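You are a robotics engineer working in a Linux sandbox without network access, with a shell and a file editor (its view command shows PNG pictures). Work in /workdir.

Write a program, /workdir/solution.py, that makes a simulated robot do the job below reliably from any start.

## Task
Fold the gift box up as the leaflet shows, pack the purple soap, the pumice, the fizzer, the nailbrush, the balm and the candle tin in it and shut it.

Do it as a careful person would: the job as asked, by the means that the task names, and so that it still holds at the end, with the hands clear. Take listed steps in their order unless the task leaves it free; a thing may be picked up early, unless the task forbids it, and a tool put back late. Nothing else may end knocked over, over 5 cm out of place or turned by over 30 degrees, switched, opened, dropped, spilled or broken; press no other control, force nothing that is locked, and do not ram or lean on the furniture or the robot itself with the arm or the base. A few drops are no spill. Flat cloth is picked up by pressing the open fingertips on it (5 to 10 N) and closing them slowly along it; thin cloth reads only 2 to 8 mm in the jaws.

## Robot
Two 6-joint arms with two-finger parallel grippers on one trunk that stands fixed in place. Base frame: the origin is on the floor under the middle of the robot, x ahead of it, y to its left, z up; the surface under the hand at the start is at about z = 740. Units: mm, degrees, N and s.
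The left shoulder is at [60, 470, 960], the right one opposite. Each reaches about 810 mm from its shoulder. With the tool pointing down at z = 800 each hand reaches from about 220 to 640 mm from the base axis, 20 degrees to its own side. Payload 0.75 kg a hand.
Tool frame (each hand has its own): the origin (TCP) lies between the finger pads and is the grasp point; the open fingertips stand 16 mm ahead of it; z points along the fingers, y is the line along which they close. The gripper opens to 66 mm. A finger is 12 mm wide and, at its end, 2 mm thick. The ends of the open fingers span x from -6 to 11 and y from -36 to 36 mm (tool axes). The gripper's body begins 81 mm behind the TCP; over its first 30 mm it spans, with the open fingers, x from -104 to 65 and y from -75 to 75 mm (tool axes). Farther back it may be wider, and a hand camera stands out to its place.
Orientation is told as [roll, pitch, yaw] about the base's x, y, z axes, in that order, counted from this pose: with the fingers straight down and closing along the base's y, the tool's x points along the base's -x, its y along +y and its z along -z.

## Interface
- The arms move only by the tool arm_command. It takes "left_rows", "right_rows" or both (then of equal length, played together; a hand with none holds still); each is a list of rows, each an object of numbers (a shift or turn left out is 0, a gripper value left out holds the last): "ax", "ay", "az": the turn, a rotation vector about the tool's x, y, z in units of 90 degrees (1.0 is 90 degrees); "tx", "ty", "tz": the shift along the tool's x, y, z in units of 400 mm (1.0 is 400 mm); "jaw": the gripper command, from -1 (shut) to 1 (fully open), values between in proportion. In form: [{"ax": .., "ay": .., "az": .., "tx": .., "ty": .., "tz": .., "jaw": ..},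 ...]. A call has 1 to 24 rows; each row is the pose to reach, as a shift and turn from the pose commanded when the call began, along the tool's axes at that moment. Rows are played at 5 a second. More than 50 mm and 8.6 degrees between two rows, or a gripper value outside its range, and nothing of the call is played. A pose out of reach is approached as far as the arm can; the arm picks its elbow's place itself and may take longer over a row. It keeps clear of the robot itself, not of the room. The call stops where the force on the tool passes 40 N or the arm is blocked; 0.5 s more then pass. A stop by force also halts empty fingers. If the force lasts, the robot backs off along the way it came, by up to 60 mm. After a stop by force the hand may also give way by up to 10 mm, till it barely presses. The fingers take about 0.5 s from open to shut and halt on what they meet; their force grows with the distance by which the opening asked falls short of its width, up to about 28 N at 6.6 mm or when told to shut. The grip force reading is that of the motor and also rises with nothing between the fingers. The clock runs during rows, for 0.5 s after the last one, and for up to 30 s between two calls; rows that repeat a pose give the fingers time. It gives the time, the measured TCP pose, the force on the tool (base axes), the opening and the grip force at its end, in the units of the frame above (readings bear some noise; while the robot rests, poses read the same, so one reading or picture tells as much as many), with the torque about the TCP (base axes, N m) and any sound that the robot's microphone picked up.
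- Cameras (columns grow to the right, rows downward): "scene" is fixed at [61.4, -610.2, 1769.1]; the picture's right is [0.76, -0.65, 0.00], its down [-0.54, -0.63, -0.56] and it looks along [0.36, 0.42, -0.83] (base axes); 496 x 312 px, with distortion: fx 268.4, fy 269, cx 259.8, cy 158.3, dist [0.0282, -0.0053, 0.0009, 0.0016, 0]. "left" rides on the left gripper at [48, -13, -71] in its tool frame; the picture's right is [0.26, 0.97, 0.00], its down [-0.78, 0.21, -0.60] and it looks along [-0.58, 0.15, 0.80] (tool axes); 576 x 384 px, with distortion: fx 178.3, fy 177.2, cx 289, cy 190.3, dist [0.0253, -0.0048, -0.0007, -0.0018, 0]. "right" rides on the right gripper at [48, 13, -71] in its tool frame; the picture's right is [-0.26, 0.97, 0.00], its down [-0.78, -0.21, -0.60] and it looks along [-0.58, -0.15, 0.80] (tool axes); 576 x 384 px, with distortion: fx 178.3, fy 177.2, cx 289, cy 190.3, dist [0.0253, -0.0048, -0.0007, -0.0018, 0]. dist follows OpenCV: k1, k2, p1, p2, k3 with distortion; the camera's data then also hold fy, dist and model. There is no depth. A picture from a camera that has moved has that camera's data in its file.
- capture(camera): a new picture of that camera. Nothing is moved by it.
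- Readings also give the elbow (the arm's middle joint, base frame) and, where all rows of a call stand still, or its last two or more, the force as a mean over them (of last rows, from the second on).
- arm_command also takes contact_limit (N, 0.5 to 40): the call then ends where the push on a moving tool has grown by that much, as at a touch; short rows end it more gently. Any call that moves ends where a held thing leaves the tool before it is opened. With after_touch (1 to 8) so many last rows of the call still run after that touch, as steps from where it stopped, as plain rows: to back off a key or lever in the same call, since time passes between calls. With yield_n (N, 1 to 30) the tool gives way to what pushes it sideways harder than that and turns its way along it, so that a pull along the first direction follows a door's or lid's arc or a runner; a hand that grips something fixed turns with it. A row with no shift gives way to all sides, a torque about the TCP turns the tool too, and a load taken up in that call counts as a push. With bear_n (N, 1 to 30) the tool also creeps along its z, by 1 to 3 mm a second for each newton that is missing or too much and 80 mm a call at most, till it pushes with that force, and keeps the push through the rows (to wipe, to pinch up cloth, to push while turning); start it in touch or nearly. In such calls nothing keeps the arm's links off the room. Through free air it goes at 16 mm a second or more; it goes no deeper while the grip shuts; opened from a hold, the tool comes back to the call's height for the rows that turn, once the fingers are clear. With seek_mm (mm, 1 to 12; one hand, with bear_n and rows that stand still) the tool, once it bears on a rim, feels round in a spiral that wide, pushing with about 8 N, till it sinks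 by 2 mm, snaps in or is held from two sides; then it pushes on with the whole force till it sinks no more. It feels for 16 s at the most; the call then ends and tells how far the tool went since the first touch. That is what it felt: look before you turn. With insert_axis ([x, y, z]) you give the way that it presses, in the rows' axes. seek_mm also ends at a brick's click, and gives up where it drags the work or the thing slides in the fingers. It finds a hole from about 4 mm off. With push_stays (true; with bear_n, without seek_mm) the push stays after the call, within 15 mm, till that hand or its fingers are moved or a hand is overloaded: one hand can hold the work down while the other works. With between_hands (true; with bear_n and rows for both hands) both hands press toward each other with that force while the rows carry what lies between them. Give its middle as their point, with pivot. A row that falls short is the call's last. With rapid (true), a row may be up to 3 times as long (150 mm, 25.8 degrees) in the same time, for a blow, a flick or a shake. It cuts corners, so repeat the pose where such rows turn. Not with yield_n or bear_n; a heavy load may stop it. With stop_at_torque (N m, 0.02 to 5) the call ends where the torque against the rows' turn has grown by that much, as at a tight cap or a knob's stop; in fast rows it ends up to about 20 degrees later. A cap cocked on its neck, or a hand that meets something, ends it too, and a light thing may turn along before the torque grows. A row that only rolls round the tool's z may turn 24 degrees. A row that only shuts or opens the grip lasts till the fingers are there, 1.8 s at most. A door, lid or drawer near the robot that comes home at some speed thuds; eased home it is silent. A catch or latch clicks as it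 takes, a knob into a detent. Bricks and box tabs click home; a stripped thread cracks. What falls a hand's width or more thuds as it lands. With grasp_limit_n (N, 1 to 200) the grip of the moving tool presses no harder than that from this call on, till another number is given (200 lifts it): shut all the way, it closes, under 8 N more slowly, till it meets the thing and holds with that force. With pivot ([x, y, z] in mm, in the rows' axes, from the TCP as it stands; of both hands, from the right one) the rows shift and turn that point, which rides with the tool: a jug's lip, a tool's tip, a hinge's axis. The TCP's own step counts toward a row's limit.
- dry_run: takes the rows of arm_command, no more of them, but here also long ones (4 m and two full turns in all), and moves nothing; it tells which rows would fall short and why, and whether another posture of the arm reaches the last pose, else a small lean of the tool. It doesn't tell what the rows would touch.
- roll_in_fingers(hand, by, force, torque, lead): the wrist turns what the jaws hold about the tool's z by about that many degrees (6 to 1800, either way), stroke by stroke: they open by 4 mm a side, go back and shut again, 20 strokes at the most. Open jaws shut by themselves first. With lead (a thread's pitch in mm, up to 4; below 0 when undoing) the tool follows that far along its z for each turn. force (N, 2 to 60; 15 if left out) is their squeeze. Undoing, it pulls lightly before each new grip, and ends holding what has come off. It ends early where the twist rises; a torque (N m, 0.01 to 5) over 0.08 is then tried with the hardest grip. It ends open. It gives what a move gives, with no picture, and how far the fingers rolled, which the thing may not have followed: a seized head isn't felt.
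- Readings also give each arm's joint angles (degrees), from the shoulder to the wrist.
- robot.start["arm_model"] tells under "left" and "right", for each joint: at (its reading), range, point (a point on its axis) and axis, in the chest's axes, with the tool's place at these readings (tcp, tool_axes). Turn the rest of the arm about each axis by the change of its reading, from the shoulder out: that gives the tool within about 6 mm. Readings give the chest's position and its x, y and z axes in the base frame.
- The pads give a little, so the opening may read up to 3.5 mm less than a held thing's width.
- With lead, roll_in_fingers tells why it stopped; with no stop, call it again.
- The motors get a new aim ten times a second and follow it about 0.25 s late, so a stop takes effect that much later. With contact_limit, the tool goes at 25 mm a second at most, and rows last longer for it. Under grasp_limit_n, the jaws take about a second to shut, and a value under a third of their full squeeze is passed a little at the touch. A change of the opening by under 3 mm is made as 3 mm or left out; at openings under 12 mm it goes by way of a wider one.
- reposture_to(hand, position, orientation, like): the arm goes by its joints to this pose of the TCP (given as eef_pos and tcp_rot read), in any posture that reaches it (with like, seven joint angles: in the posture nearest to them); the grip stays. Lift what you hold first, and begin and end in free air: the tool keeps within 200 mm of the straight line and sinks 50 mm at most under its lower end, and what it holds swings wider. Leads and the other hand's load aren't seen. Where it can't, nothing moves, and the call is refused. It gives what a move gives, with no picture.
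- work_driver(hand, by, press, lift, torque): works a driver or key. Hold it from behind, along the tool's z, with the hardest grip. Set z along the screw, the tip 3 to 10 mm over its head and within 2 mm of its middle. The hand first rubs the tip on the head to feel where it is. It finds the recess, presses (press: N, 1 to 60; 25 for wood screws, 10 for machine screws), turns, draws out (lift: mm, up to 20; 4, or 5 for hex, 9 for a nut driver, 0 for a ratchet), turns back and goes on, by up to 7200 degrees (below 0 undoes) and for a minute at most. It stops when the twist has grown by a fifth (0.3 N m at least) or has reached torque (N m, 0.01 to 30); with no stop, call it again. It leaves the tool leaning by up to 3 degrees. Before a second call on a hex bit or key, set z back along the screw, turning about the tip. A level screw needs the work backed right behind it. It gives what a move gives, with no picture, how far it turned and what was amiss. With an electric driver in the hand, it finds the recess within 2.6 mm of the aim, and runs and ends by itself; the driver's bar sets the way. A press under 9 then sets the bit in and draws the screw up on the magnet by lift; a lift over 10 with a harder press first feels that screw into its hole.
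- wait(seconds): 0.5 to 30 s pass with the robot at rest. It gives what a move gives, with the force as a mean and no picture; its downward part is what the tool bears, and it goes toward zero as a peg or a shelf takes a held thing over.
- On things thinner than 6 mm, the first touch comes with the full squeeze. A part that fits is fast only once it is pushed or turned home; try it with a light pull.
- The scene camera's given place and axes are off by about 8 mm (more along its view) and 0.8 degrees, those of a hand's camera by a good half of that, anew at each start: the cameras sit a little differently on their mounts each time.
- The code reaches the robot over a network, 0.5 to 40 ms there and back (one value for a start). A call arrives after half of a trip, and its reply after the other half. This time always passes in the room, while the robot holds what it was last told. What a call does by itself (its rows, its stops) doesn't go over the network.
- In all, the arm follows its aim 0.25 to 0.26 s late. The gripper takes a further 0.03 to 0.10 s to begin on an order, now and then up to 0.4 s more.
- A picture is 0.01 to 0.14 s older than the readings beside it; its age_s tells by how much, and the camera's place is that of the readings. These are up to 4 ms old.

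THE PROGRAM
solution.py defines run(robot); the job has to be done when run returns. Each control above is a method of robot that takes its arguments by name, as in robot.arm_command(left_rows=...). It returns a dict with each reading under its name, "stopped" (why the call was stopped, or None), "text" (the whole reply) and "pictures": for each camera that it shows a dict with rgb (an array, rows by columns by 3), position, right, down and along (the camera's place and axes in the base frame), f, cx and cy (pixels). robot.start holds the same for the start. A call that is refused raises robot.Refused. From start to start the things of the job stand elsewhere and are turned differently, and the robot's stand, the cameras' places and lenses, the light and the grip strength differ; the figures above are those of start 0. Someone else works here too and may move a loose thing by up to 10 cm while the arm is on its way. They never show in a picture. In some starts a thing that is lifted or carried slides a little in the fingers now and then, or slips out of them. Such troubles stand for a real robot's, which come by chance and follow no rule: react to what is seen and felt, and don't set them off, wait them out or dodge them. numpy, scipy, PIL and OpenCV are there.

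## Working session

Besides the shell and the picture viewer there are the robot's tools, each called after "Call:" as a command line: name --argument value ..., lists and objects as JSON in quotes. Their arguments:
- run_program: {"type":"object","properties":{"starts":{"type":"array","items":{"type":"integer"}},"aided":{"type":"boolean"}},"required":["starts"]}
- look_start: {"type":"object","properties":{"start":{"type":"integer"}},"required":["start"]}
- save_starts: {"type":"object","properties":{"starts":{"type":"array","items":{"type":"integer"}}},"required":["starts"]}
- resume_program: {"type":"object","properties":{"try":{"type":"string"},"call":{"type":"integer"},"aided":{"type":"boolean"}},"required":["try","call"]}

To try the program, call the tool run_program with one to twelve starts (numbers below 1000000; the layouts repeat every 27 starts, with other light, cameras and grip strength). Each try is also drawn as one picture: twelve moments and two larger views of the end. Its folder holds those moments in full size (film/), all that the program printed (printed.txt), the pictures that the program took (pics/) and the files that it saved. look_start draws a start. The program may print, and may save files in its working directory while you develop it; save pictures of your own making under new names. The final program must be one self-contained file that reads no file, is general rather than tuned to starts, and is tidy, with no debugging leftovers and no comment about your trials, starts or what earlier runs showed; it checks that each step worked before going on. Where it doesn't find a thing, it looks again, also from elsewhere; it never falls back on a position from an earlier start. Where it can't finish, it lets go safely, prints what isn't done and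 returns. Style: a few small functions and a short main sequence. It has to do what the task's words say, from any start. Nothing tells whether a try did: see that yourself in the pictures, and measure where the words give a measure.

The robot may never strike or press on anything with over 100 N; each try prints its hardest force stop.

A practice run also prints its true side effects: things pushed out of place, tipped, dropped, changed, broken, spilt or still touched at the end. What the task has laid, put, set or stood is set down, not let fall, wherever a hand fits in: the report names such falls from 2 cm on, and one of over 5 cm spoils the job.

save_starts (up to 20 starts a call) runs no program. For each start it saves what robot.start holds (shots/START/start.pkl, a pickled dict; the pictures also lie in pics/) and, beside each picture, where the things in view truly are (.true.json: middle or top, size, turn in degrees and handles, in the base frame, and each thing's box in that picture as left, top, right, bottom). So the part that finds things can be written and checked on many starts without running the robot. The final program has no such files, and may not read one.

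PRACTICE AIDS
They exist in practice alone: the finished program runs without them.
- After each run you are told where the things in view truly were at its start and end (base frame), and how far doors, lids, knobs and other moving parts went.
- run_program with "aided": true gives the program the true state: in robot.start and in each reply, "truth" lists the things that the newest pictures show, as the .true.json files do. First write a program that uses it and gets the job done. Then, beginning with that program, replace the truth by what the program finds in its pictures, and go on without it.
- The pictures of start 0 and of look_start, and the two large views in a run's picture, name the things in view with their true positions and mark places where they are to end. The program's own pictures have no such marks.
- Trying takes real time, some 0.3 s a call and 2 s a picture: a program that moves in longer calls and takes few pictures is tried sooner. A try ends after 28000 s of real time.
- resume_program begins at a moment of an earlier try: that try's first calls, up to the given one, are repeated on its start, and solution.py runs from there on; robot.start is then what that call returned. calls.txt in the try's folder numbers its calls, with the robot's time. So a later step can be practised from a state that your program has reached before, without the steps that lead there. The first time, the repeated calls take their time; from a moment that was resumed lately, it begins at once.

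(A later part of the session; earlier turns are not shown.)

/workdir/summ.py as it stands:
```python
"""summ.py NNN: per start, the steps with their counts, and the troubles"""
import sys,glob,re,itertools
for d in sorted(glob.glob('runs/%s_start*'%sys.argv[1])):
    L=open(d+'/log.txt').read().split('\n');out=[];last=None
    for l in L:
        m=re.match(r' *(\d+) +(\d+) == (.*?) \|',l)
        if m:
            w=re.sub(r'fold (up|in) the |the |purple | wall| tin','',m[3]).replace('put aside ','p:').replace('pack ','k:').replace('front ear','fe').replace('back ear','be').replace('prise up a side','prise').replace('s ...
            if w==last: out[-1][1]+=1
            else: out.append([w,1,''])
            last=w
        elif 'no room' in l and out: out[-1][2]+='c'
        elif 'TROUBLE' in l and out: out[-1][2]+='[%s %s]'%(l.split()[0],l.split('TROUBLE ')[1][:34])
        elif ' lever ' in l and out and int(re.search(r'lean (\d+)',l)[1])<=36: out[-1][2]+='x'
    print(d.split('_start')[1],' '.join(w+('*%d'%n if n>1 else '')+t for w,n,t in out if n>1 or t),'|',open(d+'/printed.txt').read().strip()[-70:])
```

Call:
run_program --starts '[103,130,57,58,60,61,62,64,65,68,78,98]' --aided true

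```text
start 103: the program ran to its end; ended at 1397 s after 793 calls; force stops 0; side effects: none; picture: runs/074_start103/film.png
truly, at the start (base frame, mm): gift box middle [478.0, -2.0, 741.0], turned 16.0 degrees; purple soap middle [373.0, 434.0, 750.0], turned 21.0 degrees; gift box inside top [477.0, -1.0, 743.0], turned 16.0 degrees; pumice middle [659.0, 154.0, 750.0], turned 66.0 degrees; fizzer middle [483.0, -289.0, 749.0], turned -60.0 degrees; nailbrush middle [493.0, -457.0, 751.0], turned 162.0 degrees; candle tin middle [612.0, -432.0, 749.0], turned -168.0 degrees; gift box left front ear middle [402.0, -146.0, 741.0], turned to -0.0 degrees (shut 90.0, open 0.0); gift box left side middle [370.0, -33.0, 741.0], turned to 0.0 degrees (shut 90.0, open 0.0); gift box front wall middle [509.0, -115.0, 741.0], turned to -0.0 degrees (shut 90.0, open 0.0); gift box wall top middle [517.0, -143.0, 741.0], turned to -0.0 degrees (shut 90.0, open 0.0); gift box inner wall middle [525.0, -170.0, 741.0], turned to 0.0 degrees (shut 90.0, open 0.0); gift box left back ear middle [338.0, 80.0, 741.0], turned to 0.0 degrees (shut 90.0, open 0.0); gift box back wall middle [446.0, 111.0, 741.0], turned to -0.0 degrees (shut 90.0, open 0.0); gift box right front ear middle [617.0, -85.0, 741.0], turned to -0.0 degrees (shut 90.0, open 0.0); gift box right side middle [586.0, 28.0, 741.0], turned to 0.0 degrees (shut 90.0, open 0.0)
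truly, at the end (base frame, mm): gift box inside top [413.0, 1.0, 743.0], turned -3.0 degrees; gift box wall top middle [408.0, -89.0, 793.0], turned to 85.2 degrees (shut 90.0, open 0.0); gift box front wall middle [408.0, -93.0, 767.0], turned to 89.5 degrees (shut 90.0, open 0.0); gift box inner wall middle [408.0, -85.0, 768.0], turned to 93.9 degrees (shut 90.0, open 0.0)
truly, parts that move: gift box left front ear turns from 90 (shut) to 0 (open) degrees: -0 at the start, -47.2 to 153 on the way, 89.6 at the end; gift box left side turns from 90 (shut) to 0 (open) degrees: 0 at the start, 0 to 154.2 on the way, 89.1 at the end; gift box front wall turns from 90 (shut) to 0 (open) degrees: -0 at the start, -0.3 to 90.6 on the way, 89.5 at the end; gift box wall top turns from 90 (shut) to 0 (open) degrees: -0 at the start, -0 to 87.3 on the way, 85.2 at the end; gift box inner wall turns from 90 (shut) to 0 (open) degrees: 0 at the start, 0 to 130.3 on the way, 93.9 at the end; gift box left back ear turns from 90 (shut) to 0 (open) degrees: 0 at the start, -47.5 to 152.7 on the way, 89.5 at the end; gift box back wall turns from 90 (shut) to 0 (open) degrees: -0 at the start, -0.7 to 87.6 on the way, 87.6 at the end; gift box right front ear turns from 90 (shut) to 0 (open) degrees: -0 at the start, -31.4 to 153.5 on the way, 89.6 at the end
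DONE t=1397 cpu=34

start 130: the program ran to its end; ended at 1459 s after 834 calls; force stops 0; side effects: none; picture: runs/074_start130/film.png
truly, at the start (base frame, mm): gift box middle [478.0, -2.0, 741.0], turned 16.0 degrees; purple soap middle [373.0, 434.0, 750.0], turned 21.0 degrees; gift box inside top [477.0, -1.0, 743.0], turned 16.0 degrees; pumice middle [659.0, 154.0, 750.0], turned 66.0 degrees; fizzer middle [483.0, -289.0, 749.0], turned -60.0 degrees; nailbrush middle [493.0, -457.0, 751.0], turned 162.0 degrees; balm middle [668.0, 279.0, 749.0], turned -42.0 degrees; candle tin middle [612.0, -432.0, 749.0], turned -168.0 degrees; gift box left front ear middle [402.0, -146.0, 741.0], turned to -0.0 degrees (shut 90.0, open 0.0); gift box wall top middle [517.0, -143.0, 741.0], turned to -0.0 degrees (shut 90.0, open 0.0); gift box inner wall middle [525.0, -170.0, 741.0], turned to 0.0 degrees (shut 90.0, open 0.0); gift box left side middle [370.0, -33.0, 741.0], turned to 0.0 degrees (shut 90.0, open 0.0); gift box front wall middle [509.0, -115.0, 741.0], turned to -0.0 degrees (shut 90.0, open 0.0); gift box right front ear middle [617.0, -85.0, 741.0], turned to -0.0 degrees (shut 90.0, open 0.0); gift box left back ear middle [338.0, 80.0, 741.0], turned to 0.0 degrees (shut 90.0, open 0.0); gift box right side middle [586.0, 28.0, 741.0], turned to 0.0 degrees (shut 90.0, open 0.0)
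truly, at the end (base frame, mm): gift box inside top [406.0, -4.0, 743.0], turned -4.0 degrees; gift box wall top middle [400.0, -94.0, 793.0], turned to 86.4 degrees (shut 90.0, open 0.0); gift box front wall middle [400.0, -98.0, 767.0], turned to 89.5 degrees (shut 90.0, open 0.0); gift box back wall middle [412.0, 86.0, 767.0], turned to 87.9 degrees (shut 90.0, open 0.0)
truly, parts that move: gift box left front ear turns from 90 (shut) to 0 (open) degrees: -0 at the start, -45.3 to 153.4 on the way, 89.6 at the end; gift box wall top turns from 90 (shut) to 0 (open) degrees: -0 at the start, -0 to 88.1 on the way, 86.4 at the end; gift box inner wall turns from 90 (shut) to 0 (open) degrees: 0 at the start, 0 to 129.7 on the way, 92.8 at the end; gift box left side turns from 90 (shut) to 0 (open) degrees: 0 at the start, 0 to 153.6 on the way, 89.4 at the end; gift box front wall turns from 90 (shut) to 0 (open) degrees: -0 at the start, -0.3 to 90.6 on the way, 89.5 at the end; gift box right front ear turns from 90 (shut) to 0 (open) degrees: -0 at the start, -31.5 to 153.8 on the way, 89.6 at the end; gift box left back ear turns from 90 (shut) to 0 (open) degrees: 0 at the start, -45.6 to 152.3 on the way, 89.5 at the end; gift box right side turns from 90 (shut) to 0 (open) degrees: 0 at the start, 0 to 149.9 on the way, 89 at the end
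DONE t=1459 cpu=37

start 57: the program ran to its end; ended at 1442 s after 828 calls; force stops 0; side effects: none; picture: runs/074_start57/film.png
truly, at the start (base frame, mm): gift box middle [406.0, -24.0, 741.0], turned 26.0 degrees; purple soap middle [375.0, 402.0, 750.0], turned 12.0 degrees; gift box inside top [405.0, -22.0, 743.0], turned 26.0 degrees; pumice middle [665.0, 451.0, 750.0], turned 70.0 degrees; fizzer middle [601.0, -268.0, 749.0], turned 37.0 degrees; nailbrush middle [692.0, -348.0, 751.0], turned 19.0 degrees; balm middle [535.0, 282.0, 749.0], turned 16.0 degrees; candle tin middle [532.0, -454.0, 749.0], turned 9.0 degrees; gift box back wall middle [354.0, 81.0, 741.0], turned to -0.0 degrees (shut 90.0, open 0.0); gift box lid middle [305.0, 182.0, 741.0], turned to -0.0 degrees (shut 90.0, open 0.0); gift box left lid wing middle [212.0, 140.0, 741.0], turned to 0.0 degrees (shut 90.0, open 0.0); gift box right lid wing middle [395.0, 230.0, 741.0], turned to 0.0 degrees (shut 90.0, open 0.0); gift box left back ear middle [254.0, 32.0, 741.0], turned to 0.0 degrees (shut 90.0, open 0.0); gift box right back ear middle [455.0, 130.0, 741.0], turned to 0.0 degrees (shut 90.0, open 0.0); gift box lid flap middle [258.0, 278.0, 741.0], turned to 0.0 degrees (shut 90.0, open 0.0); gift box left side middle [305.0, -73.0, 741.0], turned to 0.0 degrees (shut 90.0, open 0.0)
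truly, at the end (base frame, mm): gift box wall top middle [413.0, -88.0, 793.0], turned to 88.7 degrees (shut 90.0, open 0.0); gift box back wall middle [425.0, 93.0, 767.0], turned to 87.7 degrees (shut 90.0, open 0.0); gift box front wall middle [413.0, -91.0, 767.0], turned to 89.4 degrees (shut 90.0, open 0.0); gift box inner wall middle [414.0, -84.0, 768.0], turned to 90.5 degrees (shut 90.0, open 0.0)
truly, parts that move: gift box back wall turns from 90 (shut) to 0 (open) degrees: -0 at the start, -1.3 to 87.7 on the way, 87.7 at the end; gift box lid turns from 90 (shut) to 0 (open) degrees: -0 at the start, -1.1 to 94.5 on the way, 94.4 at the end; gift box left lid wing turns from 90 (shut) to 0 (open) degrees: 0 at the start, 0 to 157.6 on the way, 91.1 at the end; gift box right lid wing turns from 90 (shut) to 0 (open) degrees: 0 at the start, 0 to 159.1 on the way, 92.1 at the end; gift box left back ear turns from 90 (shut) to 0 (open) degrees: 0 at the start, -43.9 to 152.8 on the way, 89.5 at the end; gift box right back ear turns from 90 (shut) to 0 (open) degrees: 0 at the start, -31.3 to 153 on the way, 88.6 at the end; gift box lid flap turns from 90 (shut) to 0 (open) degrees: 0 at the start, 0 to 140.5 on the way, 85.4 at the end; gift box left side turns from 90 (shut) to 0 (open) degrees: 0 at the start, 0 to 153.1 on the way, 89.6 at the end
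DONE t=1442 cpu=39

start 58: the program ran to its end; ended at 1394 s after 807 calls; force stops 0; side effects: none; picture: runs/074_start58/film.png
truly, at the start (base frame, mm): gift box middle [451.0, -92.0, 741.0], turned 4.0 degrees; purple soap middle [583.0, 232.0, 750.0], turned 117.0 degrees; gift box inside top [450.0, -90.0, 743.0], turned 4.0 degrees; pumice middle [561.0, 407.0, 750.0], turned 126.0 degrees; fizzer middle [314.0, -347.0, 749.0], turned 27.0 degrees; nailbrush middle [443.0, -407.0, 751.0], turned 15.0 degrees; balm middle [476.0, 361.0, 749.0], turned -48.0 degrees; candle tin middle [617.0, -345.0, 749.0], turned -87.0 degrees; gift box left lid wing middle [333.0, 133.0, 741.0], turned to 0.0 degrees (shut 90.0, open 0.0); gift box left back ear middle [331.0, 17.0, 741.0], turned to 0.0 degrees (shut 90.0, open 0.0); gift box left front ear middle [347.0, -217.0, 741.0], turned to -0.0 degrees (shut 90.0, open 0.0); gift box lid middle [435.0, 137.0, 741.0], turned to 0.0 degrees (shut 90.0, open 0.0); gift box back wall middle [442.0, 25.0, 741.0], turned to -0.0 degrees (shut 90.0, open 0.0); gift box front wall middle [459.0, -209.0, 741.0], turned to -0.0 degrees (shut 90.0, open 0.0); gift box wall top middle [461.0, -237.0, 741.0], turned to -0.0 degrees (shut 90.0, open 0.0); gift box inner wall middle [463.0, -266.0, 741.0], turned to 0.0 degrees (shut 90.0, open 0.0)
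truly, at the end (base frame, mm): gift box inside top [408.0, -2.0, 743.0], turned -4.0 degrees; gift box wall top middle [402.0, -92.0, 793.0], turned to 86.7 degrees (shut 90.0, open 0.0); gift box front wall middle [402.0, -95.0, 767.0], turned to 89.4 degrees (shut 90.0, open 0.0); gift box back wall middle [415.0, 89.0, 767.0], turned to 87.9 degrees (shut 90.0, open 0.0); gift box inner wall middle [402.0, -88.0, 768.0], turned to 92.5 degrees (shut 90.0, open 0.0)
truly, parts that move: gift box left lid wing turns from 90 (shut) to 0 (open) degrees: 0 at the start, 0 to 158.5 on the way, 91.6 at the end; gift box left back ear turns from 90 (shut) to 0 (open) degrees: 0 at the start, -45.4 to 152.7 on the way, 89.5 at the end; gift box left front ear turns from 90 (shut) to 0 (open) degrees: -0 at the start, -45 to 154.3 on the way, 89.6 at the end; gift box lid turns from 90 (shut) to 0 (open) degrees: 0 at the start, -1.1 to 94.2 on the way, 94.2 at the end; gift box back wall turns from 90 (shut) to 0 (open) degrees: -0 at the start, -1.3 to 87.9 on the way, 87.9 at the end; gift box front wall turns from 90 (shut) to 0 (open) degrees: -0 at the start, -0.2 to 90.6 on the way, 89.4 at the end; gift box wall top turns from 90 (shut) to 0 (open) degrees: -0 at the start, -0.1 to 88.7 on the way, 86.7 at the end; gift box inner wall turns from 90 (shut) to 0 (open) degrees: 0 at the start, 0 to 130.6 on the way, 92.5 at the end
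DONE t=1394 cpu=38

start 60: the program ran to its end; ended at 1346 s after 778 calls; force stops 0; side effects: none; picture: runs/074_start60/film.png
truly, at the start (base frame, mm): gift box middle [431.0, -90.0, 741.0], turned 8.0 degrees; purple soap middle [423.0, 447.0, 750.0], turned -131.0 degrees; gift box inside top [431.0, -88.0, 743.0], turned 8.0 degrees; pumice middle [649.0, 425.0, 750.0], turned 123.0 degrees; fizzer middle [434.0, -394.0, 749.0], turned 21.0 degrees; nailbrush middle [367.0, -473.0, 751.0], turned -153.0 degrees; balm middle [597.0, 263.0, 749.0], turned -100.0 degrees; candle tin middle [525.0, -358.0, 749.0], turned 70.0 degrees; gift box left lid wing middle [298.0, 127.0, 741.0], turned to 0.0 degrees (shut 90.0, open 0.0); gift box left front ear middle [336.0, -221.0, 741.0], turned to -0.0 degrees (shut 90.0, open 0.0); gift box lid middle [399.0, 137.0, 741.0], turned to 0.0 degrees (shut 90.0, open 0.0); gift box front wall middle [447.0, -206.0, 741.0], turned to -0.0 degrees (shut 90.0, open 0.0); gift box wall top middle [451.0, -234.0, 741.0], turned to -0.0 degrees (shut 90.0, open 0.0); gift box left side middle [320.0, -105.0, 741.0], turned to 0.0 degrees (shut 90.0, open 0.0); gift box inner wall middle [455.0, -263.0, 741.0], turned to 0.0 degrees (shut 90.0, open 0.0); gift box lid flap middle [385.0, 244.0, 741.0], turned to 0.0 degrees (shut 90.0, open 0.0)
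truly, at the end (base frame, mm): gift box inside top [406.0, -1.0, 743.0], turned -4.0 degrees; gift box wall top middle [399.0, -91.0, 793.0], turned to 84.3 degrees (shut 90.0, open 0.0); gift box front wall middle [399.0, -94.0, 767.0], turned to 89.5 degrees (shut 90.0, open 0.0); gift box inner wall middle [399.0, -87.0, 768.0], turned to 94.9 degrees (shut 90.0, open 0.0); gift box back wall middle [412.0, 90.0, 767.0], turned to 87.6 degrees (shut 90.0, open 0.0)
truly, parts that move: gift box left lid wing turns from 90 (shut) to 0 (open) degrees: 0 at the start, 0 to 159.5 on the way, 91.8 at the end; gift box left front ear turns from 90 (shut) to 0 (open) degrees: -0 at the start, -43.2 to 153.4 on the way, 89.6 at the end; gift box lid turns from 90 (shut) to 0 (open) degrees: 0 at the start, -1.9 to 94.3 on the way, 94.1 at the end; gift box front wall turns from 90 (shut) to 0 (open) degrees: -0 at the start, -0.2 to 90.6 on the way, 89.5 at the end; gift box wall top turns from 90 (shut) to 0 (open) degrees: -0 at the start, -0 to 87.2 on the way, 84.3 at the end; gift box left side turns from 90 (shut) to 0 (open) degrees: 0 at the start, 0 to 153 on the way, 89.4 at the end; gift box inner wall turns from 90 (shut) to 0 (open) degrees: 0 at the start, 0 to 130.8 on the way, 94.9 at the end; gift box lid flap turns from 90 (shut) to 0 (open) degrees: 0 at the start, 0 to 140.5 on the way, 85.7 at the end
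DONE t=1346 cpu=34

start 61: the program ran to its end; ended at 1294 s after 758 calls; force stops 1, the hardest at 40 N; side effects: none; picture: runs/074_start61/film.png
truly, at the start (base frame, mm): gift box middle [428.0, -164.0, 741.0], turned 18.0 degrees; purple soap middle [298.0, 465.0, 750.0], turned -95.0 degrees; gift box inside top [427.0, -163.0, 743.0], turned 18.0 degrees; pumice middle [579.0, 394.0, 750.0], turned 138.0 degrees; fizzer middle [444.0, -496.0, 749.0], turned 43.0 degrees; nailbrush middle [625.0, -357.0, 751.0], turned -171.0 degrees; balm middle [571.0, 205.0, 749.0], turned -53.0 degrees; candle tin middle [296.0, -430.0, 749.0], turned 162.0 degrees; gift box front wall middle [465.0, -275.0, 741.0], turned to -0.0 degrees (shut 90.0, open 0.0); gift box wall top middle [474.0, -303.0, 741.0], turned to -0.0 degrees (shut 90.0, open 0.0); gift box inner wall middle [483.0, -330.0, 741.0], turned to 0.0 degrees (shut 90.0, open 0.0); gift box left front ear middle [359.0, -311.0, 741.0], turned to -0.0 degrees (shut 90.0, open 0.0); gift box right front ear middle [571.0, -240.0, 741.0], turned to -0.0 degrees (shut 90.0, open 0.0); gift box lid flap middle [321.0, 155.0, 741.0], turned to 0.0 degrees (shut 90.0, open 0.0); gift box lid middle [355.0, 53.0, 741.0], turned to 0.0 degrees (shut 90.0, open 0.0); gift box left side middle [322.0, -200.0, 741.0], turned to 0.0 degrees (shut 90.0, open 0.0)
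truly, at the end (base frame, mm): gift box wall top middle [413.0, -92.0, 793.0], turned to 88.7 degrees (shut 90.0, open 0.0); gift box front wall middle [413.0, -96.0, 767.0], turned to 89.4 degrees (shut 90.0, open 0.0); gift box back wall middle [426.0, 88.0, 767.0], turned to 87.9 degrees (shut 90.0, open 0.0); gift box inner wall middle [413.0, -88.0, 768.0], turned to 90.5 degrees (shut 90.0, open 0.0)
truly, parts that move: gift box front wall turns from 90 (shut) to 0 (open) degrees: -0 at the start, -0.2 to 90.6 on the way, 89.4 at the end; gift box wall top turns from 90 (shut) to 0 (open) degrees: -0 at the start, -0 to 90.8 on the way, 88.7 at the end; gift box inner wall turns from 90 (shut) to 0 (open) degrees: 0 at the start, 0 to 132.9 on the way, 90.5 at the end; gift box left front ear turns from 90 (shut) to 0 (open) degrees: -0 at the start, -42 to 154.7 on the way, 89.6 at the end; gift box right front ear turns from 90 (shut) to 0 (open) degrees: -0 at the start, -30 to 154.9 on the way, 89.6 at the end; gift box lid flap turns from 90 (shut) to 0 (open) degrees: 0 at the start, 0 to 140.2 on the way, 85.6 at the end; gift box lid turns from 90 (shut) to 0 (open) degrees: 0 at the start, -1.3 to 94.2 on the way, 94.2 at the end; gift box left side turns from 90 (shut) to 0 (open) degrees: 0 at the start, 0 to 152.6 on the way, 89.3 at the end
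DONE t=1294 cpu=30

start 62: the program ran to its end; ended at 1313 s after 774 calls; force stops 1, the hardest at 40 N; side effects: none; picture: runs/074_start62/film.png
truly, at the start (base frame, mm): gift box middle [459.0, -48.0, 741.0], turned 27.0 degrees; purple soap middle [461.0, 441.0, 750.0], turned 102.0 degrees; gift box inside top [458.0, -46.0, 743.0], turned 27.0 degrees; pumice middle [591.0, 338.0, 750.0], turned -29.0 degrees; fizzer middle [519.0, -495.0, 749.0], turned 116.0 degrees; nailbrush middle [466.0, -408.0, 751.0], turned -141.0 degrees; balm middle [655.0, 230.0, 749.0], turned 14.0 degrees; candle tin middle [591.0, -310.0, 749.0], turned -25.0 degrees; gift box left front ear middle [412.0, -203.0, 741.0], turned to -0.0 degrees (shut 90.0, open 0.0); gift box inner wall middle [537.0, -204.0, 741.0], turned to -0.0 degrees (shut 90.0, open 0.0); gift box wall top middle [525.0, -179.0, 741.0], turned to -0.0 degrees (shut 90.0, open 0.0); gift box lid middle [357.0, 157.0, 741.0], turned to -0.0 degrees (shut 90.0, open 0.0); gift box back wall middle [407.0, 57.0, 741.0], turned to -0.0 degrees (shut 90.0, open 0.0); gift box left lid wing middle [264.0, 114.0, 741.0], turned to 0.0 degrees (shut 90.0, open 0.0); gift box left back ear middle [307.0, 6.0, 741.0], turned to 0.0 degrees (shut 90.0, open 0.0); gift box front wall middle [512.0, -153.0, 741.0], turned to -0.0 degrees (shut 90.0, open 0.0)
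truly, at the end (base frame, mm): gift box inside top [414.0, -3.0, 743.0], turned -5.0 degrees; gift box back wall middle [421.0, 88.0, 767.0], turned to 87.7 degrees (shut 90.0, open 0.0); gift box left back ear middle [363.0, 88.0, 767.0], turned to 89.5 degrees (shut 90.0, open 0.0); gift box wall top middle [407.0, -93.0, 793.0], turned to 88.9 degrees (shut 90.0, open 0.0); gift box front wall middle [407.0, -96.0, 767.0], turned to 89.4 degrees (shut 90.0, open 0.0); gift box inner wall middle [407.0, -89.0, 767.0], turned to 90.3 degrees (shut 90.0, open 0.0); gift box lid middle [415.0, 3.0, 789.0], turned to 94.5 degrees (shut 90.0, open 0.0); gift box lid flap middle [408.0, -84.0, 765.0], turned to 85.3 degrees (shut 90.0, open 0.0)
truly, parts that move: gift box left front ear turns from 90 (shut) to 0 (open) degrees: -0 at the start, -43.2 to 153.8 on the way, 89.6 at the end; gift box inner wall turns from 90 (shut) to 0 (open) degrees: -0 at the start, -0.1 to 135.8 on the way, 90.3 at the end; gift box wall top turns from 90 (shut) to 0 (open) degrees: -0 at the start, -0.1 to 91.4 on the way, 88.9 at the end; gift box lid turns from 90 (shut) to 0 (open) degrees: -0 at the start, -1.3 to 94.5 on the way, 94.5 at the end; gift box back wall turns from 90 (shut) to 0 (open) degrees: -0 at the start, -0.6 to 87.7 on the way, 87.7 at the end; gift box left lid wing turns from 90 (shut) to 0 (open) degrees: 0 at the start, 0 to 159.1 on the way, 89.3 at the end; gift box left back ear turns from 90 (shut) to 0 (open) degrees: 0 at the start, -43.6 to 153.1 on the way, 89.5 at the end; gift box front wall turns from 90 (shut) to 0 (open) degrees: -0 at the start, -0.3 to 90.6 on the way, 89.4 at the end
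DONE t=1313 cpu=33

start 64: the program ran to its end; ended at 1391 s after 803 calls; force stops 0; side effects: none; picture: runs/074_start64/film.png
truly, at the start (base frame, mm): gift box middle [456.0, -89.0, 741.0], turned 8.0 degrees; purple soap middle [501.0, 372.0, 750.0], turned -156.0 degrees; gift box inside top [456.0, -87.0, 743.0], turned 8.0 degrees; pumice middle [488.0, 516.0, 750.0], turned 12.0 degrees; fizzer middle [604.0, -409.0, 749.0], turned 9.0 degrees; nailbrush middle [362.0, -338.0, 751.0], turned 94.0 degrees; balm middle [638.0, 374.0, 749.0], turned 152.0 degrees; candle tin middle [643.0, -306.0, 749.0], turned -129.0 degrees; gift box left side middle [345.0, -104.0, 741.0], turned to 0.0 degrees (shut 90.0, open 0.0); gift box left lid wing middle [324.0, 128.0, 741.0], turned to 0.0 degrees (shut 90.0, open 0.0); gift box left front ear middle [361.0, -221.0, 741.0], turned to -0.0 degrees (shut 90.0, open 0.0); gift box left back ear middle [330.0, 12.0, 741.0], turned to 0.0 degrees (shut 90.0, open 0.0); gift box lid middle [425.0, 138.0, 741.0], turned to 0.0 degrees (shut 90.0, open 0.0); gift box front wall middle [472.0, -205.0, 741.0], turned to -0.0 degrees (shut 90.0, open 0.0); gift box back wall middle [441.0, 27.0, 741.0], turned to -0.0 degrees (shut 90.0, open 0.0); gift box lid flap middle [411.0, 245.0, 741.0], turned to 0.0 degrees (shut 90.0, open 0.0)
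truly, at the end (base frame, mm): gift box wall top middle [404.0, -93.0, 793.0], turned to 88.2 degrees (shut 90.0, open 0.0); gift box front wall middle [404.0, -97.0, 767.0], turned to 89.4 degrees (shut 90.0, open 0.0); gift box inner wall middle [405.0, -90.0, 768.0], turned to 91.0 degrees (shut 90.0, open 0.0); gift box back wall middle [418.0, 87.0, 767.0], turned to 87.9 degrees (shut 90.0, open 0.0)
truly, parts that move: gift box left side turns from 90 (shut) to 0 (open) degrees: 0 at the start, 0 to 153.5 on the way, 89.5 at the end; gift box left lid wing turns from 90 (shut) to 0 (open) degrees: 0 at the start, 0 to 159.6 on the way, 91.9 at the end; gift box left front ear turns from 90 (shut) to 0 (open) degrees: -0 at the start, -44.9 to 154 on the way, 89.6 at the end; gift box left back ear turns from 90 (shut) to 0 (open) degrees: 0 at the start, -45.2 to 153 on the way, 89.5 at the end; gift box lid turns from 90 (shut) to 0 (open) degrees: 0 at the start, -1.1 to 94.3 on the way, 94.3 at the end; gift box front wall turns from 90 (shut) to 0 (open) degrees: -0 at the start, -0.2 to 90.6 on the way, 89.4 at the end; gift box back wall turns from 90 (shut) to 0 (open) degrees: -0 at the start, -0.4 to 87.9 on the way, 87.9 at the end; gift box lid flap turns from 90 (shut) to 0 (open) degrees: 0 at the start, 0 to 140 on the way, 85.5 at the end
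DONE t=1391 cpu=35

start 65: the program ran to its end; ended at 1279 s after 739 calls; force stops 0; side effects: none; picture: runs/074_start65/film.png
truly, at the start (base frame, mm): gift box middle [379.0, -15.0, 741.0], turned 14.0 degrees; purple soap middle [478.0, 469.0, 750.0], turned -74.0 degrees; gift box inside top [378.0, -13.0, 743.0], turned 14.0 degrees; pumice middle [694.0, 397.0, 750.0], turned 35.0 degrees; fizzer middle [616.0, -425.0, 749.0], turned 12.0 degrees; nailbrush middle [495.0, -306.0, 751.0], turned 41.0 degrees; balm middle [311.0, 454.0, 749.0], turned 6.0 degrees; candle tin middle [368.0, -520.0, 749.0], turned 79.0 degrees; gift box wall top middle [415.0, -156.0, 741.0], turned to -0.0 degrees (shut 90.0, open 0.0); gift box inner wall middle [422.0, -184.0, 741.0], turned to 0.0 degrees (shut 90.0, open 0.0); gift box front wall middle [408.0, -128.0, 741.0], turned to -0.0 degrees (shut 90.0, open 0.0); gift box left front ear middle [299.0, -156.0, 741.0], turned to -0.0 degrees (shut 90.0, open 0.0); gift box lid middle [322.0, 207.0, 741.0], turned to 0.0 degrees (shut 90.0, open 0.0); gift box right lid wing middle [420.0, 236.0, 741.0], turned to 0.0 degrees (shut 90.0, open 0.0); gift box back wall middle [350.0, 99.0, 741.0], turned to -0.0 degrees (shut 90.0, open 0.0); gift box right back ear middle [459.0, 126.0, 741.0], turned to 0.0 degrees (shut 90.0, open 0.0)
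truly, at the end (base frame, mm): gift box wall top middle [402.0, -95.0, 793.0], turned to 87.7 degrees (shut 90.0, open 0.0); gift box front wall middle [401.0, -98.0, 767.0], turned to 89.4 degrees (shut 90.0, open 0.0); gift box inner wall middle [402.0, -91.0, 768.0], turned to 91.5 degrees (shut 90.0, open 0.0); gift box back wall middle [415.0, 86.0, 767.0], turned to 87.8 degrees (shut 90.0, open 0.0)
truly, parts that move: gift box wall top turns from 90 (shut) to 0 (open) degrees: -0 at the start, -0.1 to 89.8 on the way, 87.7 at the end; gift box inner wall turns from 90 (shut) to 0 (open) degrees: 0 at the start, 0 to 131.1 on the way, 91.5 at the end; gift box front wall turns from 90 (shut) to 0 (open) degrees: -0 at the start, -0.3 to 90.6 on the way, 89.4 at the end; gift box left front ear turns from 90 (shut) to 0 (open) degrees: -0 at the start, -42.9 to 154.3 on the way, 89.6 at the end; gift box lid turns from 90 (shut) to 0 (open) degrees: 0 at the start, -1.2 to 94.3 on the way, 94.3 at the end; gift box right lid wing turns from 90 (shut) to 0 (open) degrees: 0 at the start, 0 to 159.3 on the way, 89.5 at the end; gift box back wall turns from 90 (shut) to 0 (open) degrees: -0 at the start, -1.2 to 87.8 on the way, 87.8 at the end; gift box right back ear turns from 90 (shut) to 0 (open) degrees: 0 at the start, -32.1 to 153.1 on the way, 88.7 at the end
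DONE t=1279 cpu=29

start 68: the program ran to its end; ended at 1363 s after 793 calls; force stops 0; side effects: none; picture: runs/074_start68/film.png
truly, at the start (base frame, mm): gift box middle [427.0, -56.0, 741.0], turned 8.0 degrees; purple soap middle [297.0, 384.0, 750.0], turned 118.0 degrees; gift box inside top [427.0, -54.0, 743.0], turned 8.0 degrees; pumice middle [411.0, 369.0, 750.0], turned -48.0 degrees; fizzer middle [341.0, -481.0, 749.0], turned -84.0 degrees; nailbrush middle [382.0, -339.0, 751.0], turned 42.0 degrees; balm middle [575.0, 379.0, 749.0], turned -65.0 degrees; candle tin middle [643.0, -281.0, 749.0], turned -161.0 degrees; gift box left lid wing middle [292.0, 159.0, 741.0], turned to 0.0 degrees (shut 90.0, open 0.0); gift box left back ear middle [299.0, 43.0, 741.0], turned to 0.0 degrees (shut 90.0, open 0.0); gift box lid middle [393.0, 171.0, 741.0], turned to 0.0 degrees (shut 90.0, open 0.0); gift box back wall middle [410.0, 60.0, 741.0], turned to -0.0 degrees (shut 90.0, open 0.0); gift box left front ear middle [333.0, -189.0, 741.0], turned to -0.0 degrees (shut 90.0, open 0.0); gift box lid flap middle [377.0, 277.0, 741.0], turned to 0.0 degrees (shut 90.0, open 0.0); gift box left side middle [316.0, -73.0, 741.0], turned to 0.0 degrees (shut 90.0, open 0.0); gift box right lid wing middle [494.0, 189.0, 741.0], turned to 0.0 degrees (shut 90.0, open 0.0)
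truly, at the end (base frame, mm): gift box inside top [402.0, -1.0, 743.0], turned -5.0 degrees; gift box back wall middle [409.0, 90.0, 767.0], turned to 87.6 degrees (shut 90.0, open 0.0); gift box left back ear middle [351.0, 90.0, 767.0], turned to 89.4 degrees (shut 90.0, open 0.0); gift box lid middle [402.0, 5.0, 791.0], turned to 93.6 degrees (shut 90.0, open 0.0); gift box wall top middle [395.0, -91.0, 793.0], turned to 86.8 degrees (shut 90.0, open 0.0); gift box left lid wing middle [320.0, 8.0, 771.0], turned to 88.4 degrees (shut 90.0, open 0.0); gift box left side middle [315.0, 5.0, 767.0], turned to 89.6 degrees (shut 90.0, open 0.0); gift box front wall middle [394.0, -94.0, 767.0], turned to 89.4 degrees (shut 90.0, open 0.0); gift box inner wall middle [395.0, -87.0, 768.0], turned to 92.4 degrees (shut 90.0, open 0.0); gift box right lid wing middle [483.0, -5.0, 771.0], turned to 92.7 degrees (shut 90.0, open 0.0)
truly, parts that move: gift box left lid wing turns from 90 (shut) to 0 (open) degrees: 0 at the start, 0 to 157.4 on the way, 88.4 at the end; gift box left back ear turns from 90 (shut) to 0 (open) degrees: 0 at the start, -43.2 to 152.6 on the way, 89.4 at the end; gift box lid turns from 90 (shut) to 0 (open) degrees: 0 at the start, -1.1 to 93.6 on the way, 93.6 at the end; gift box back wall turns from 90 (shut) to 0 (open) degrees: -0 at the start, -0.5 to 87.6 on the way, 87.6 at the end; gift box left front ear turns from 90 (shut) to 0 (open) degrees: -0 at the start, -42.8 to 152.8 on the way, 89.6 at the end; gift box lid flap turns from 90 (shut) to 0 (open) degrees: 0 at the start, 0 to 140.7 on the way, 86.2 at the end; gift box left side turns from 90 (shut) to 0 (open) degrees: 0 at the start, 0 to 152.9 on the way, 89.6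 at the end; gift box right lid wing turns from 90 (shut) to 0 (open) degrees: 0 at the start, 0 to 159.8 on the way, 92.7 at the end
DONE t=1363 cpu=34

start 78: the program ran to its end; ended at 1398 s after 834 calls; force stops 1, the hardest at 40 N; side effects: none; picture: runs/074_start78/film.png
truly, at the start (base frame, mm): gift box middle [343.0, 85.0, 741.0], turned -173.0 degrees; purple soap middle [550.0, 518.0, 750.0], turned 18.0 degrees; gift box inside top [344.0, 83.0, 743.0], turned -173.0 degrees; pumice middle [442.0, 331.0, 750.0], turned 11.0 degrees; fizzer middle [288.0, -316.0, 749.0], turned 93.0 degrees; nailbrush middle [541.0, -317.0, 751.0], turned 138.0 degrees; balm middle [592.0, 297.0, 749.0], turned 79.0 degrees; candle tin middle [416.0, -317.0, 749.0], turned 3.0 degrees; gift box front wall middle [329.0, 201.0, 741.0], turned to -0.0 degrees (shut 90.0, open 0.0); gift box wall top middle [325.0, 230.0, 741.0], turned to -0.0 degrees (shut 90.0, open 0.0); gift box inner wall middle [322.0, 258.0, 741.0], turned to 0.0 degrees (shut 90.0, open 0.0); gift box left front ear middle [440.0, 215.0, 741.0], turned to -0.0 degrees (shut 90.0, open 0.0); gift box left side middle [455.0, 99.0, 741.0], turned to 0.0 degrees (shut 90.0, open 0.0); gift box right front ear middle [218.0, 188.0, 741.0], turned to -0.0 degrees (shut 90.0, open 0.0); gift box right side middle [232.0, 71.0, 741.0], turned to 0.0 degrees (shut 90.0, open 0.0); gift box right back ear middle [247.0, -45.0, 741.0], turned to 0.0 degrees (shut 90.0, open 0.0)
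truly, at the end (base frame, mm): gift box inside top [406.0, -12.0, 743.0], turned -175.0 degrees; gift box wall top middle [397.0, 78.0, 793.0], turned to 79.4 degrees (shut 90.0, open 0.0); gift box back wall middle [414.0, -102.0, 767.0], turned to 88.4 degrees (shut 90.0, open 0.0); gift box front wall middle [397.0, 82.0, 767.0], turned to 89.5 degrees (shut 90.0, open 0.0); gift box inner wall middle [398.0, 75.0, 769.0], turned to 99.6 degrees (shut 90.0, open 0.0)
truly, parts that move: gift box front wall turns from 90 (shut) to 0 (open) degrees: -0 at the start, -0.2 to 90.6 on the way, 89.5 at the end; gift box wall top turns from 90 (shut) to 0 (open) degrees: -0 at the start, -0.1 to 88.2 on the way, 79.4 at the end; gift box inner wall turns from 90 (shut) to 0 (open) degrees: 0 at the start, 0 to 131.7 on the way, 99.6 at the end; gift box left front ear turns from 90 (shut) to 0 (open) degrees: -0 at the start, -31.6 to 153.6 on the way, 89.6 at the end; gift box left side turns from 90 (shut) to 0 (open) degrees: 0 at the start, 0 to 149.9 on the way, 89 at the end; gift box right front ear turns from 90 (shut) to 0 (open) degrees: -0 at the start, -44 to 154.1 on the way, 89.6 at the end; gift box right side turns from 90 (shut) to 0 (open) degrees: 0 at the start, 0 to 153.2 on the way, 89.1 at the end; gift box right back ear turns from 90 (shut) to 0 (open) degrees: 0 at the start, -44.3 to 152.8 on the way, 89.5 at the end
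DONE t=1398 cpu=41

start 98: the program ran to its end; ended at 199 s after 175 calls; force stops 0; side effects: none; picture: runs/074_start98/film.png
truly, at the start (base frame, mm): gift box middle [491.0, 58.0, 741.0], turned 156.0 degrees; purple soap middle [338.0, 230.0, 750.0], turned -40.0 degrees; gift box inside top [490.0, 56.0, 743.0], turned 156.0 degrees; pumice middle [411.0, 473.0, 750.0], turned 34.0 degrees; fizzer middle [450.0, -383.0, 749.0], turned -104.0 degrees; nailbrush middle [687.0, -382.0, 751.0], turned -55.0 degrees; balm middle [408.0, 327.0, 749.0], turned 108.0 degrees; candle tin middle [556.0, -338.0, 749.0], turned 151.0 degrees; gift box right side middle [388.0, 104.0, 741.0], turned to 0.0 degrees (shut 90.0, open 0.0); gift box right lid wing middle [302.0, -112.0, 741.0], turned to 0.0 degrees (shut 90.0, open 0.0); gift box lid middle [396.0, -151.0, 741.0], turned to 0.0 degrees (shut 90.0, open 0.0); gift box right front ear middle [437.0, 211.0, 741.0], turned to -0.0 degrees (shut 90.0, open 0.0); gift box right back ear middle [340.0, -2.0, 741.0], turned to 0.0 degrees (shut 90.0, open 0.0); gift box lid flap middle [352.0, -249.0, 741.0], turned to 0.0 degrees (shut 90.0, open 0.0); gift box back wall middle [442.0, -49.0, 741.0], turned to -0.0 degrees (shut 90.0, open 0.0); gift box left lid wing middle [487.0, -196.0, 741.0], turned to 0.0 degrees (shut 90.0, open 0.0)
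truly, at the end (base frame, mm): gift box middle [491.0, 58.0, 741.0], turned 156.0 degrees; purple soap middle [272.0, 489.0, 750.0], turned 2.0 degrees; gift box inside top [490.0, 56.0, 743.0], turned 156.0 degrees; pumice middle [411.0, 473.0, 750.0], turned 34.0 degrees; fizzer middle [334.0, -494.0, 749.0], turned -121.0 degrees; nailbrush middle [616.0, -493.0, 751.0], turned -66.0 degrees; balm middle [535.0, 510.0, 749.0], turned 135.0 degrees; candle tin middle [476.0, -515.0, 749.0], turned 130.0 degrees; gift box lid flap middle [352.0, -249.0, 741.0], turned to 0.0 degrees (shut 90.0, open 0.0); gift box right front ear middle [437.0, 211.0, 741.0], turned to -0.0 degrees (shut 90.0, open 0.0); gift box left lid wing middle [487.0, -196.0, 741.0], turned to 0.0 degrees (shut 90.0, open 0.0); gift box inner wall middle [563.0, 217.0, 741.0], turned to 0.0 degrees (shut 90.0, open 0.0); gift box wall top middle [551.0, 191.0, 741.0], turned to -0.0 degrees (shut 90.0, open 0.0); gift box lid middle [396.0, -151.0, 741.0], turned to 0.0 degrees (shut 90.0, open 0.0); gift box front wall middle [539.0, 165.0, 741.0], turned to -0.0 degrees (shut 90.0, open 0.0); gift box right side middle [388.0, 104.0, 741.0], turned to 0.0 degrees (shut 90.0, open 0.0)
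truly, parts that move: gift box right side turns from 90 (shut) to 0 (open) degrees: 0 at the start, 0 to 0 on the way, 0 at the end; gift box right lid wing turns from 90 (shut) to 0 (open) degrees: 0 at the start, 0 to 0 on the way, 0 at the end; gift box lid turns from 90 (shut) to 0 (open) degrees: 0 at the start, 0 to 0 on the way, 0 at the end; gift box right front ear turns from 90 (shut) to 0 (open) degrees: -0 at the start, -0 to -0 on the way, -0 at the end; gift box right back ear turns from 90 (shut) to 0 (open) degrees: 0 at the start, 0 to 0 on the way, 0 at the end; gift box lid flap turns from 90 (shut) to 0 (open) degrees: 0 at the start, 0 to 0 on the way, 0 at the end; gift box back wall turns from 90 (shut) to 0 (open) degrees: -0 at the start, -0 to -0 on the way, -0 at the end; gift box left lid wing turns from 90 (shut) to 0 (open) degrees: 0 at the start, 0 to 0 on the way, 0 at the end
FAILED at prise up a side : Trouble('could not prise up a side') t=199 cpu=19
```

```bash
cd /workdir; ls; wc -l src/*.py; python3 summ.py 074 | head -120
```

```text
__pycache__
cal1.py
cal2.py
dev.py
dev0.py
ex.py
fake.py
feas.py
flatfit.py
geo.py
id1.py
id2.py
kin.py
lay.py
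lib_dev.py
mot.py
old
pics
post.py
post2.py
post3.py
replay.py
runs
see.py
shape1.py
shape2.py
shots
solution.py
src
start0
stiff.py
stiff2.py
summ.py
t1.py
t10.py
t11.py
t12.py
t13.py
t14.py
t15.py
t2.py
t3.py
t4.py
t5.py
t6.py
t7.py
t8.py
t9.py
tr.py
v
vw.py
   79 src/a_geometry.py
  403 src/b_arm.py
   72 src/c_box.py
  377 src/d_sight.py
  106 src/e_look.py
  437 src/f_fold.py
  154 src/g_pack.py
  135 src/h_main.py
 1763 total
103 side+*3 side-*2 be+*2c fe-*2c roll front*2c flap*2 wing+x wing+*2 wing-*2 k:pumice*2c | DONE t=1397 cpu=34
130 p:pumice*3c[90 the pumice is not held well] side+*3x side-*2 be+*2c fe-*2c flap*3[475 the flap is not between the finger] wing+x wing-*2c wing+*2 wing-*2 k:pumice*2c | DONE t=1459 cpu=37
57 prisex side+*2 side-*2 be+*2c fe-*2c flap*2 wing+x wing-*2c wing+*2 wing-*2 k:pumice*2c | DONE t=1442 cpu=39
58 side+*3 side-*2 be+*2c fe-*2c flap*2 wing+x wing-*2c wing+*2 wing-*2 k:pumice*2c | DONE t=1394 cpu=38
60 side+*3 side-*2 be+*2c roll front*2c flap*2 wing+x wing+*2 wing-*2 raise back*2[558 the lid did not stay up] k:pumice*2c | DONE t=1346 cpu=34
61 side+*3 side-*2 be+*3c[234 stopped in row 6 (right hand): the] roll front*2c flap*2 wing+x wing+*2 wing-*2 k:pumice*2c k:soap*2[595 the purple soap is not held well] | DONE t=1294 cpu=30
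62 side+*3x side-*2 be+*2c roll front*2c flap*3[429 stopped in row 3 (left hand): the ] wing+x wing+*2 wing-*2 k:pumice*2c | DONE t=1313 cpu=33
64 side+*3xx side-*2 be+*2c roll front*2c flap*2 wing+x wing+*3 wing-*2 k:pumice*4c[601 the box does not lie as it did]c[632 a finger came down on the pumice] | DONE t=1391 cpu=35
65 prisex side+*2 side-*2 be+*2c roll front*2c flap*2 wing+x wing+*2 wing-*2 k:pumice*2c | DONE t=1279 cpu=29
68 p:soap*2[114 the purple soap is not held well] side+*3x side-*2 be+*2c roll front*2c flap*2 wing+x wing+*3 wing-*2 k:pumice*3c[624 the pumice is not held well] | DONE t=1363 cpu=34
78 prisex side+*4[173 stopped in row 5 (left hand): the ] side-*2 be-*2c roll front*2c flap*2 wing-x wing+*2 wing-*2 k:soap*2[659 the purple soap is not held well] k:nailbrush*2c | DONE t=1398 cpu=41
98 prise*7cccccccccccccc | at prise up a side : Trouble('could not prise up a side') t=199 cpu=19
```

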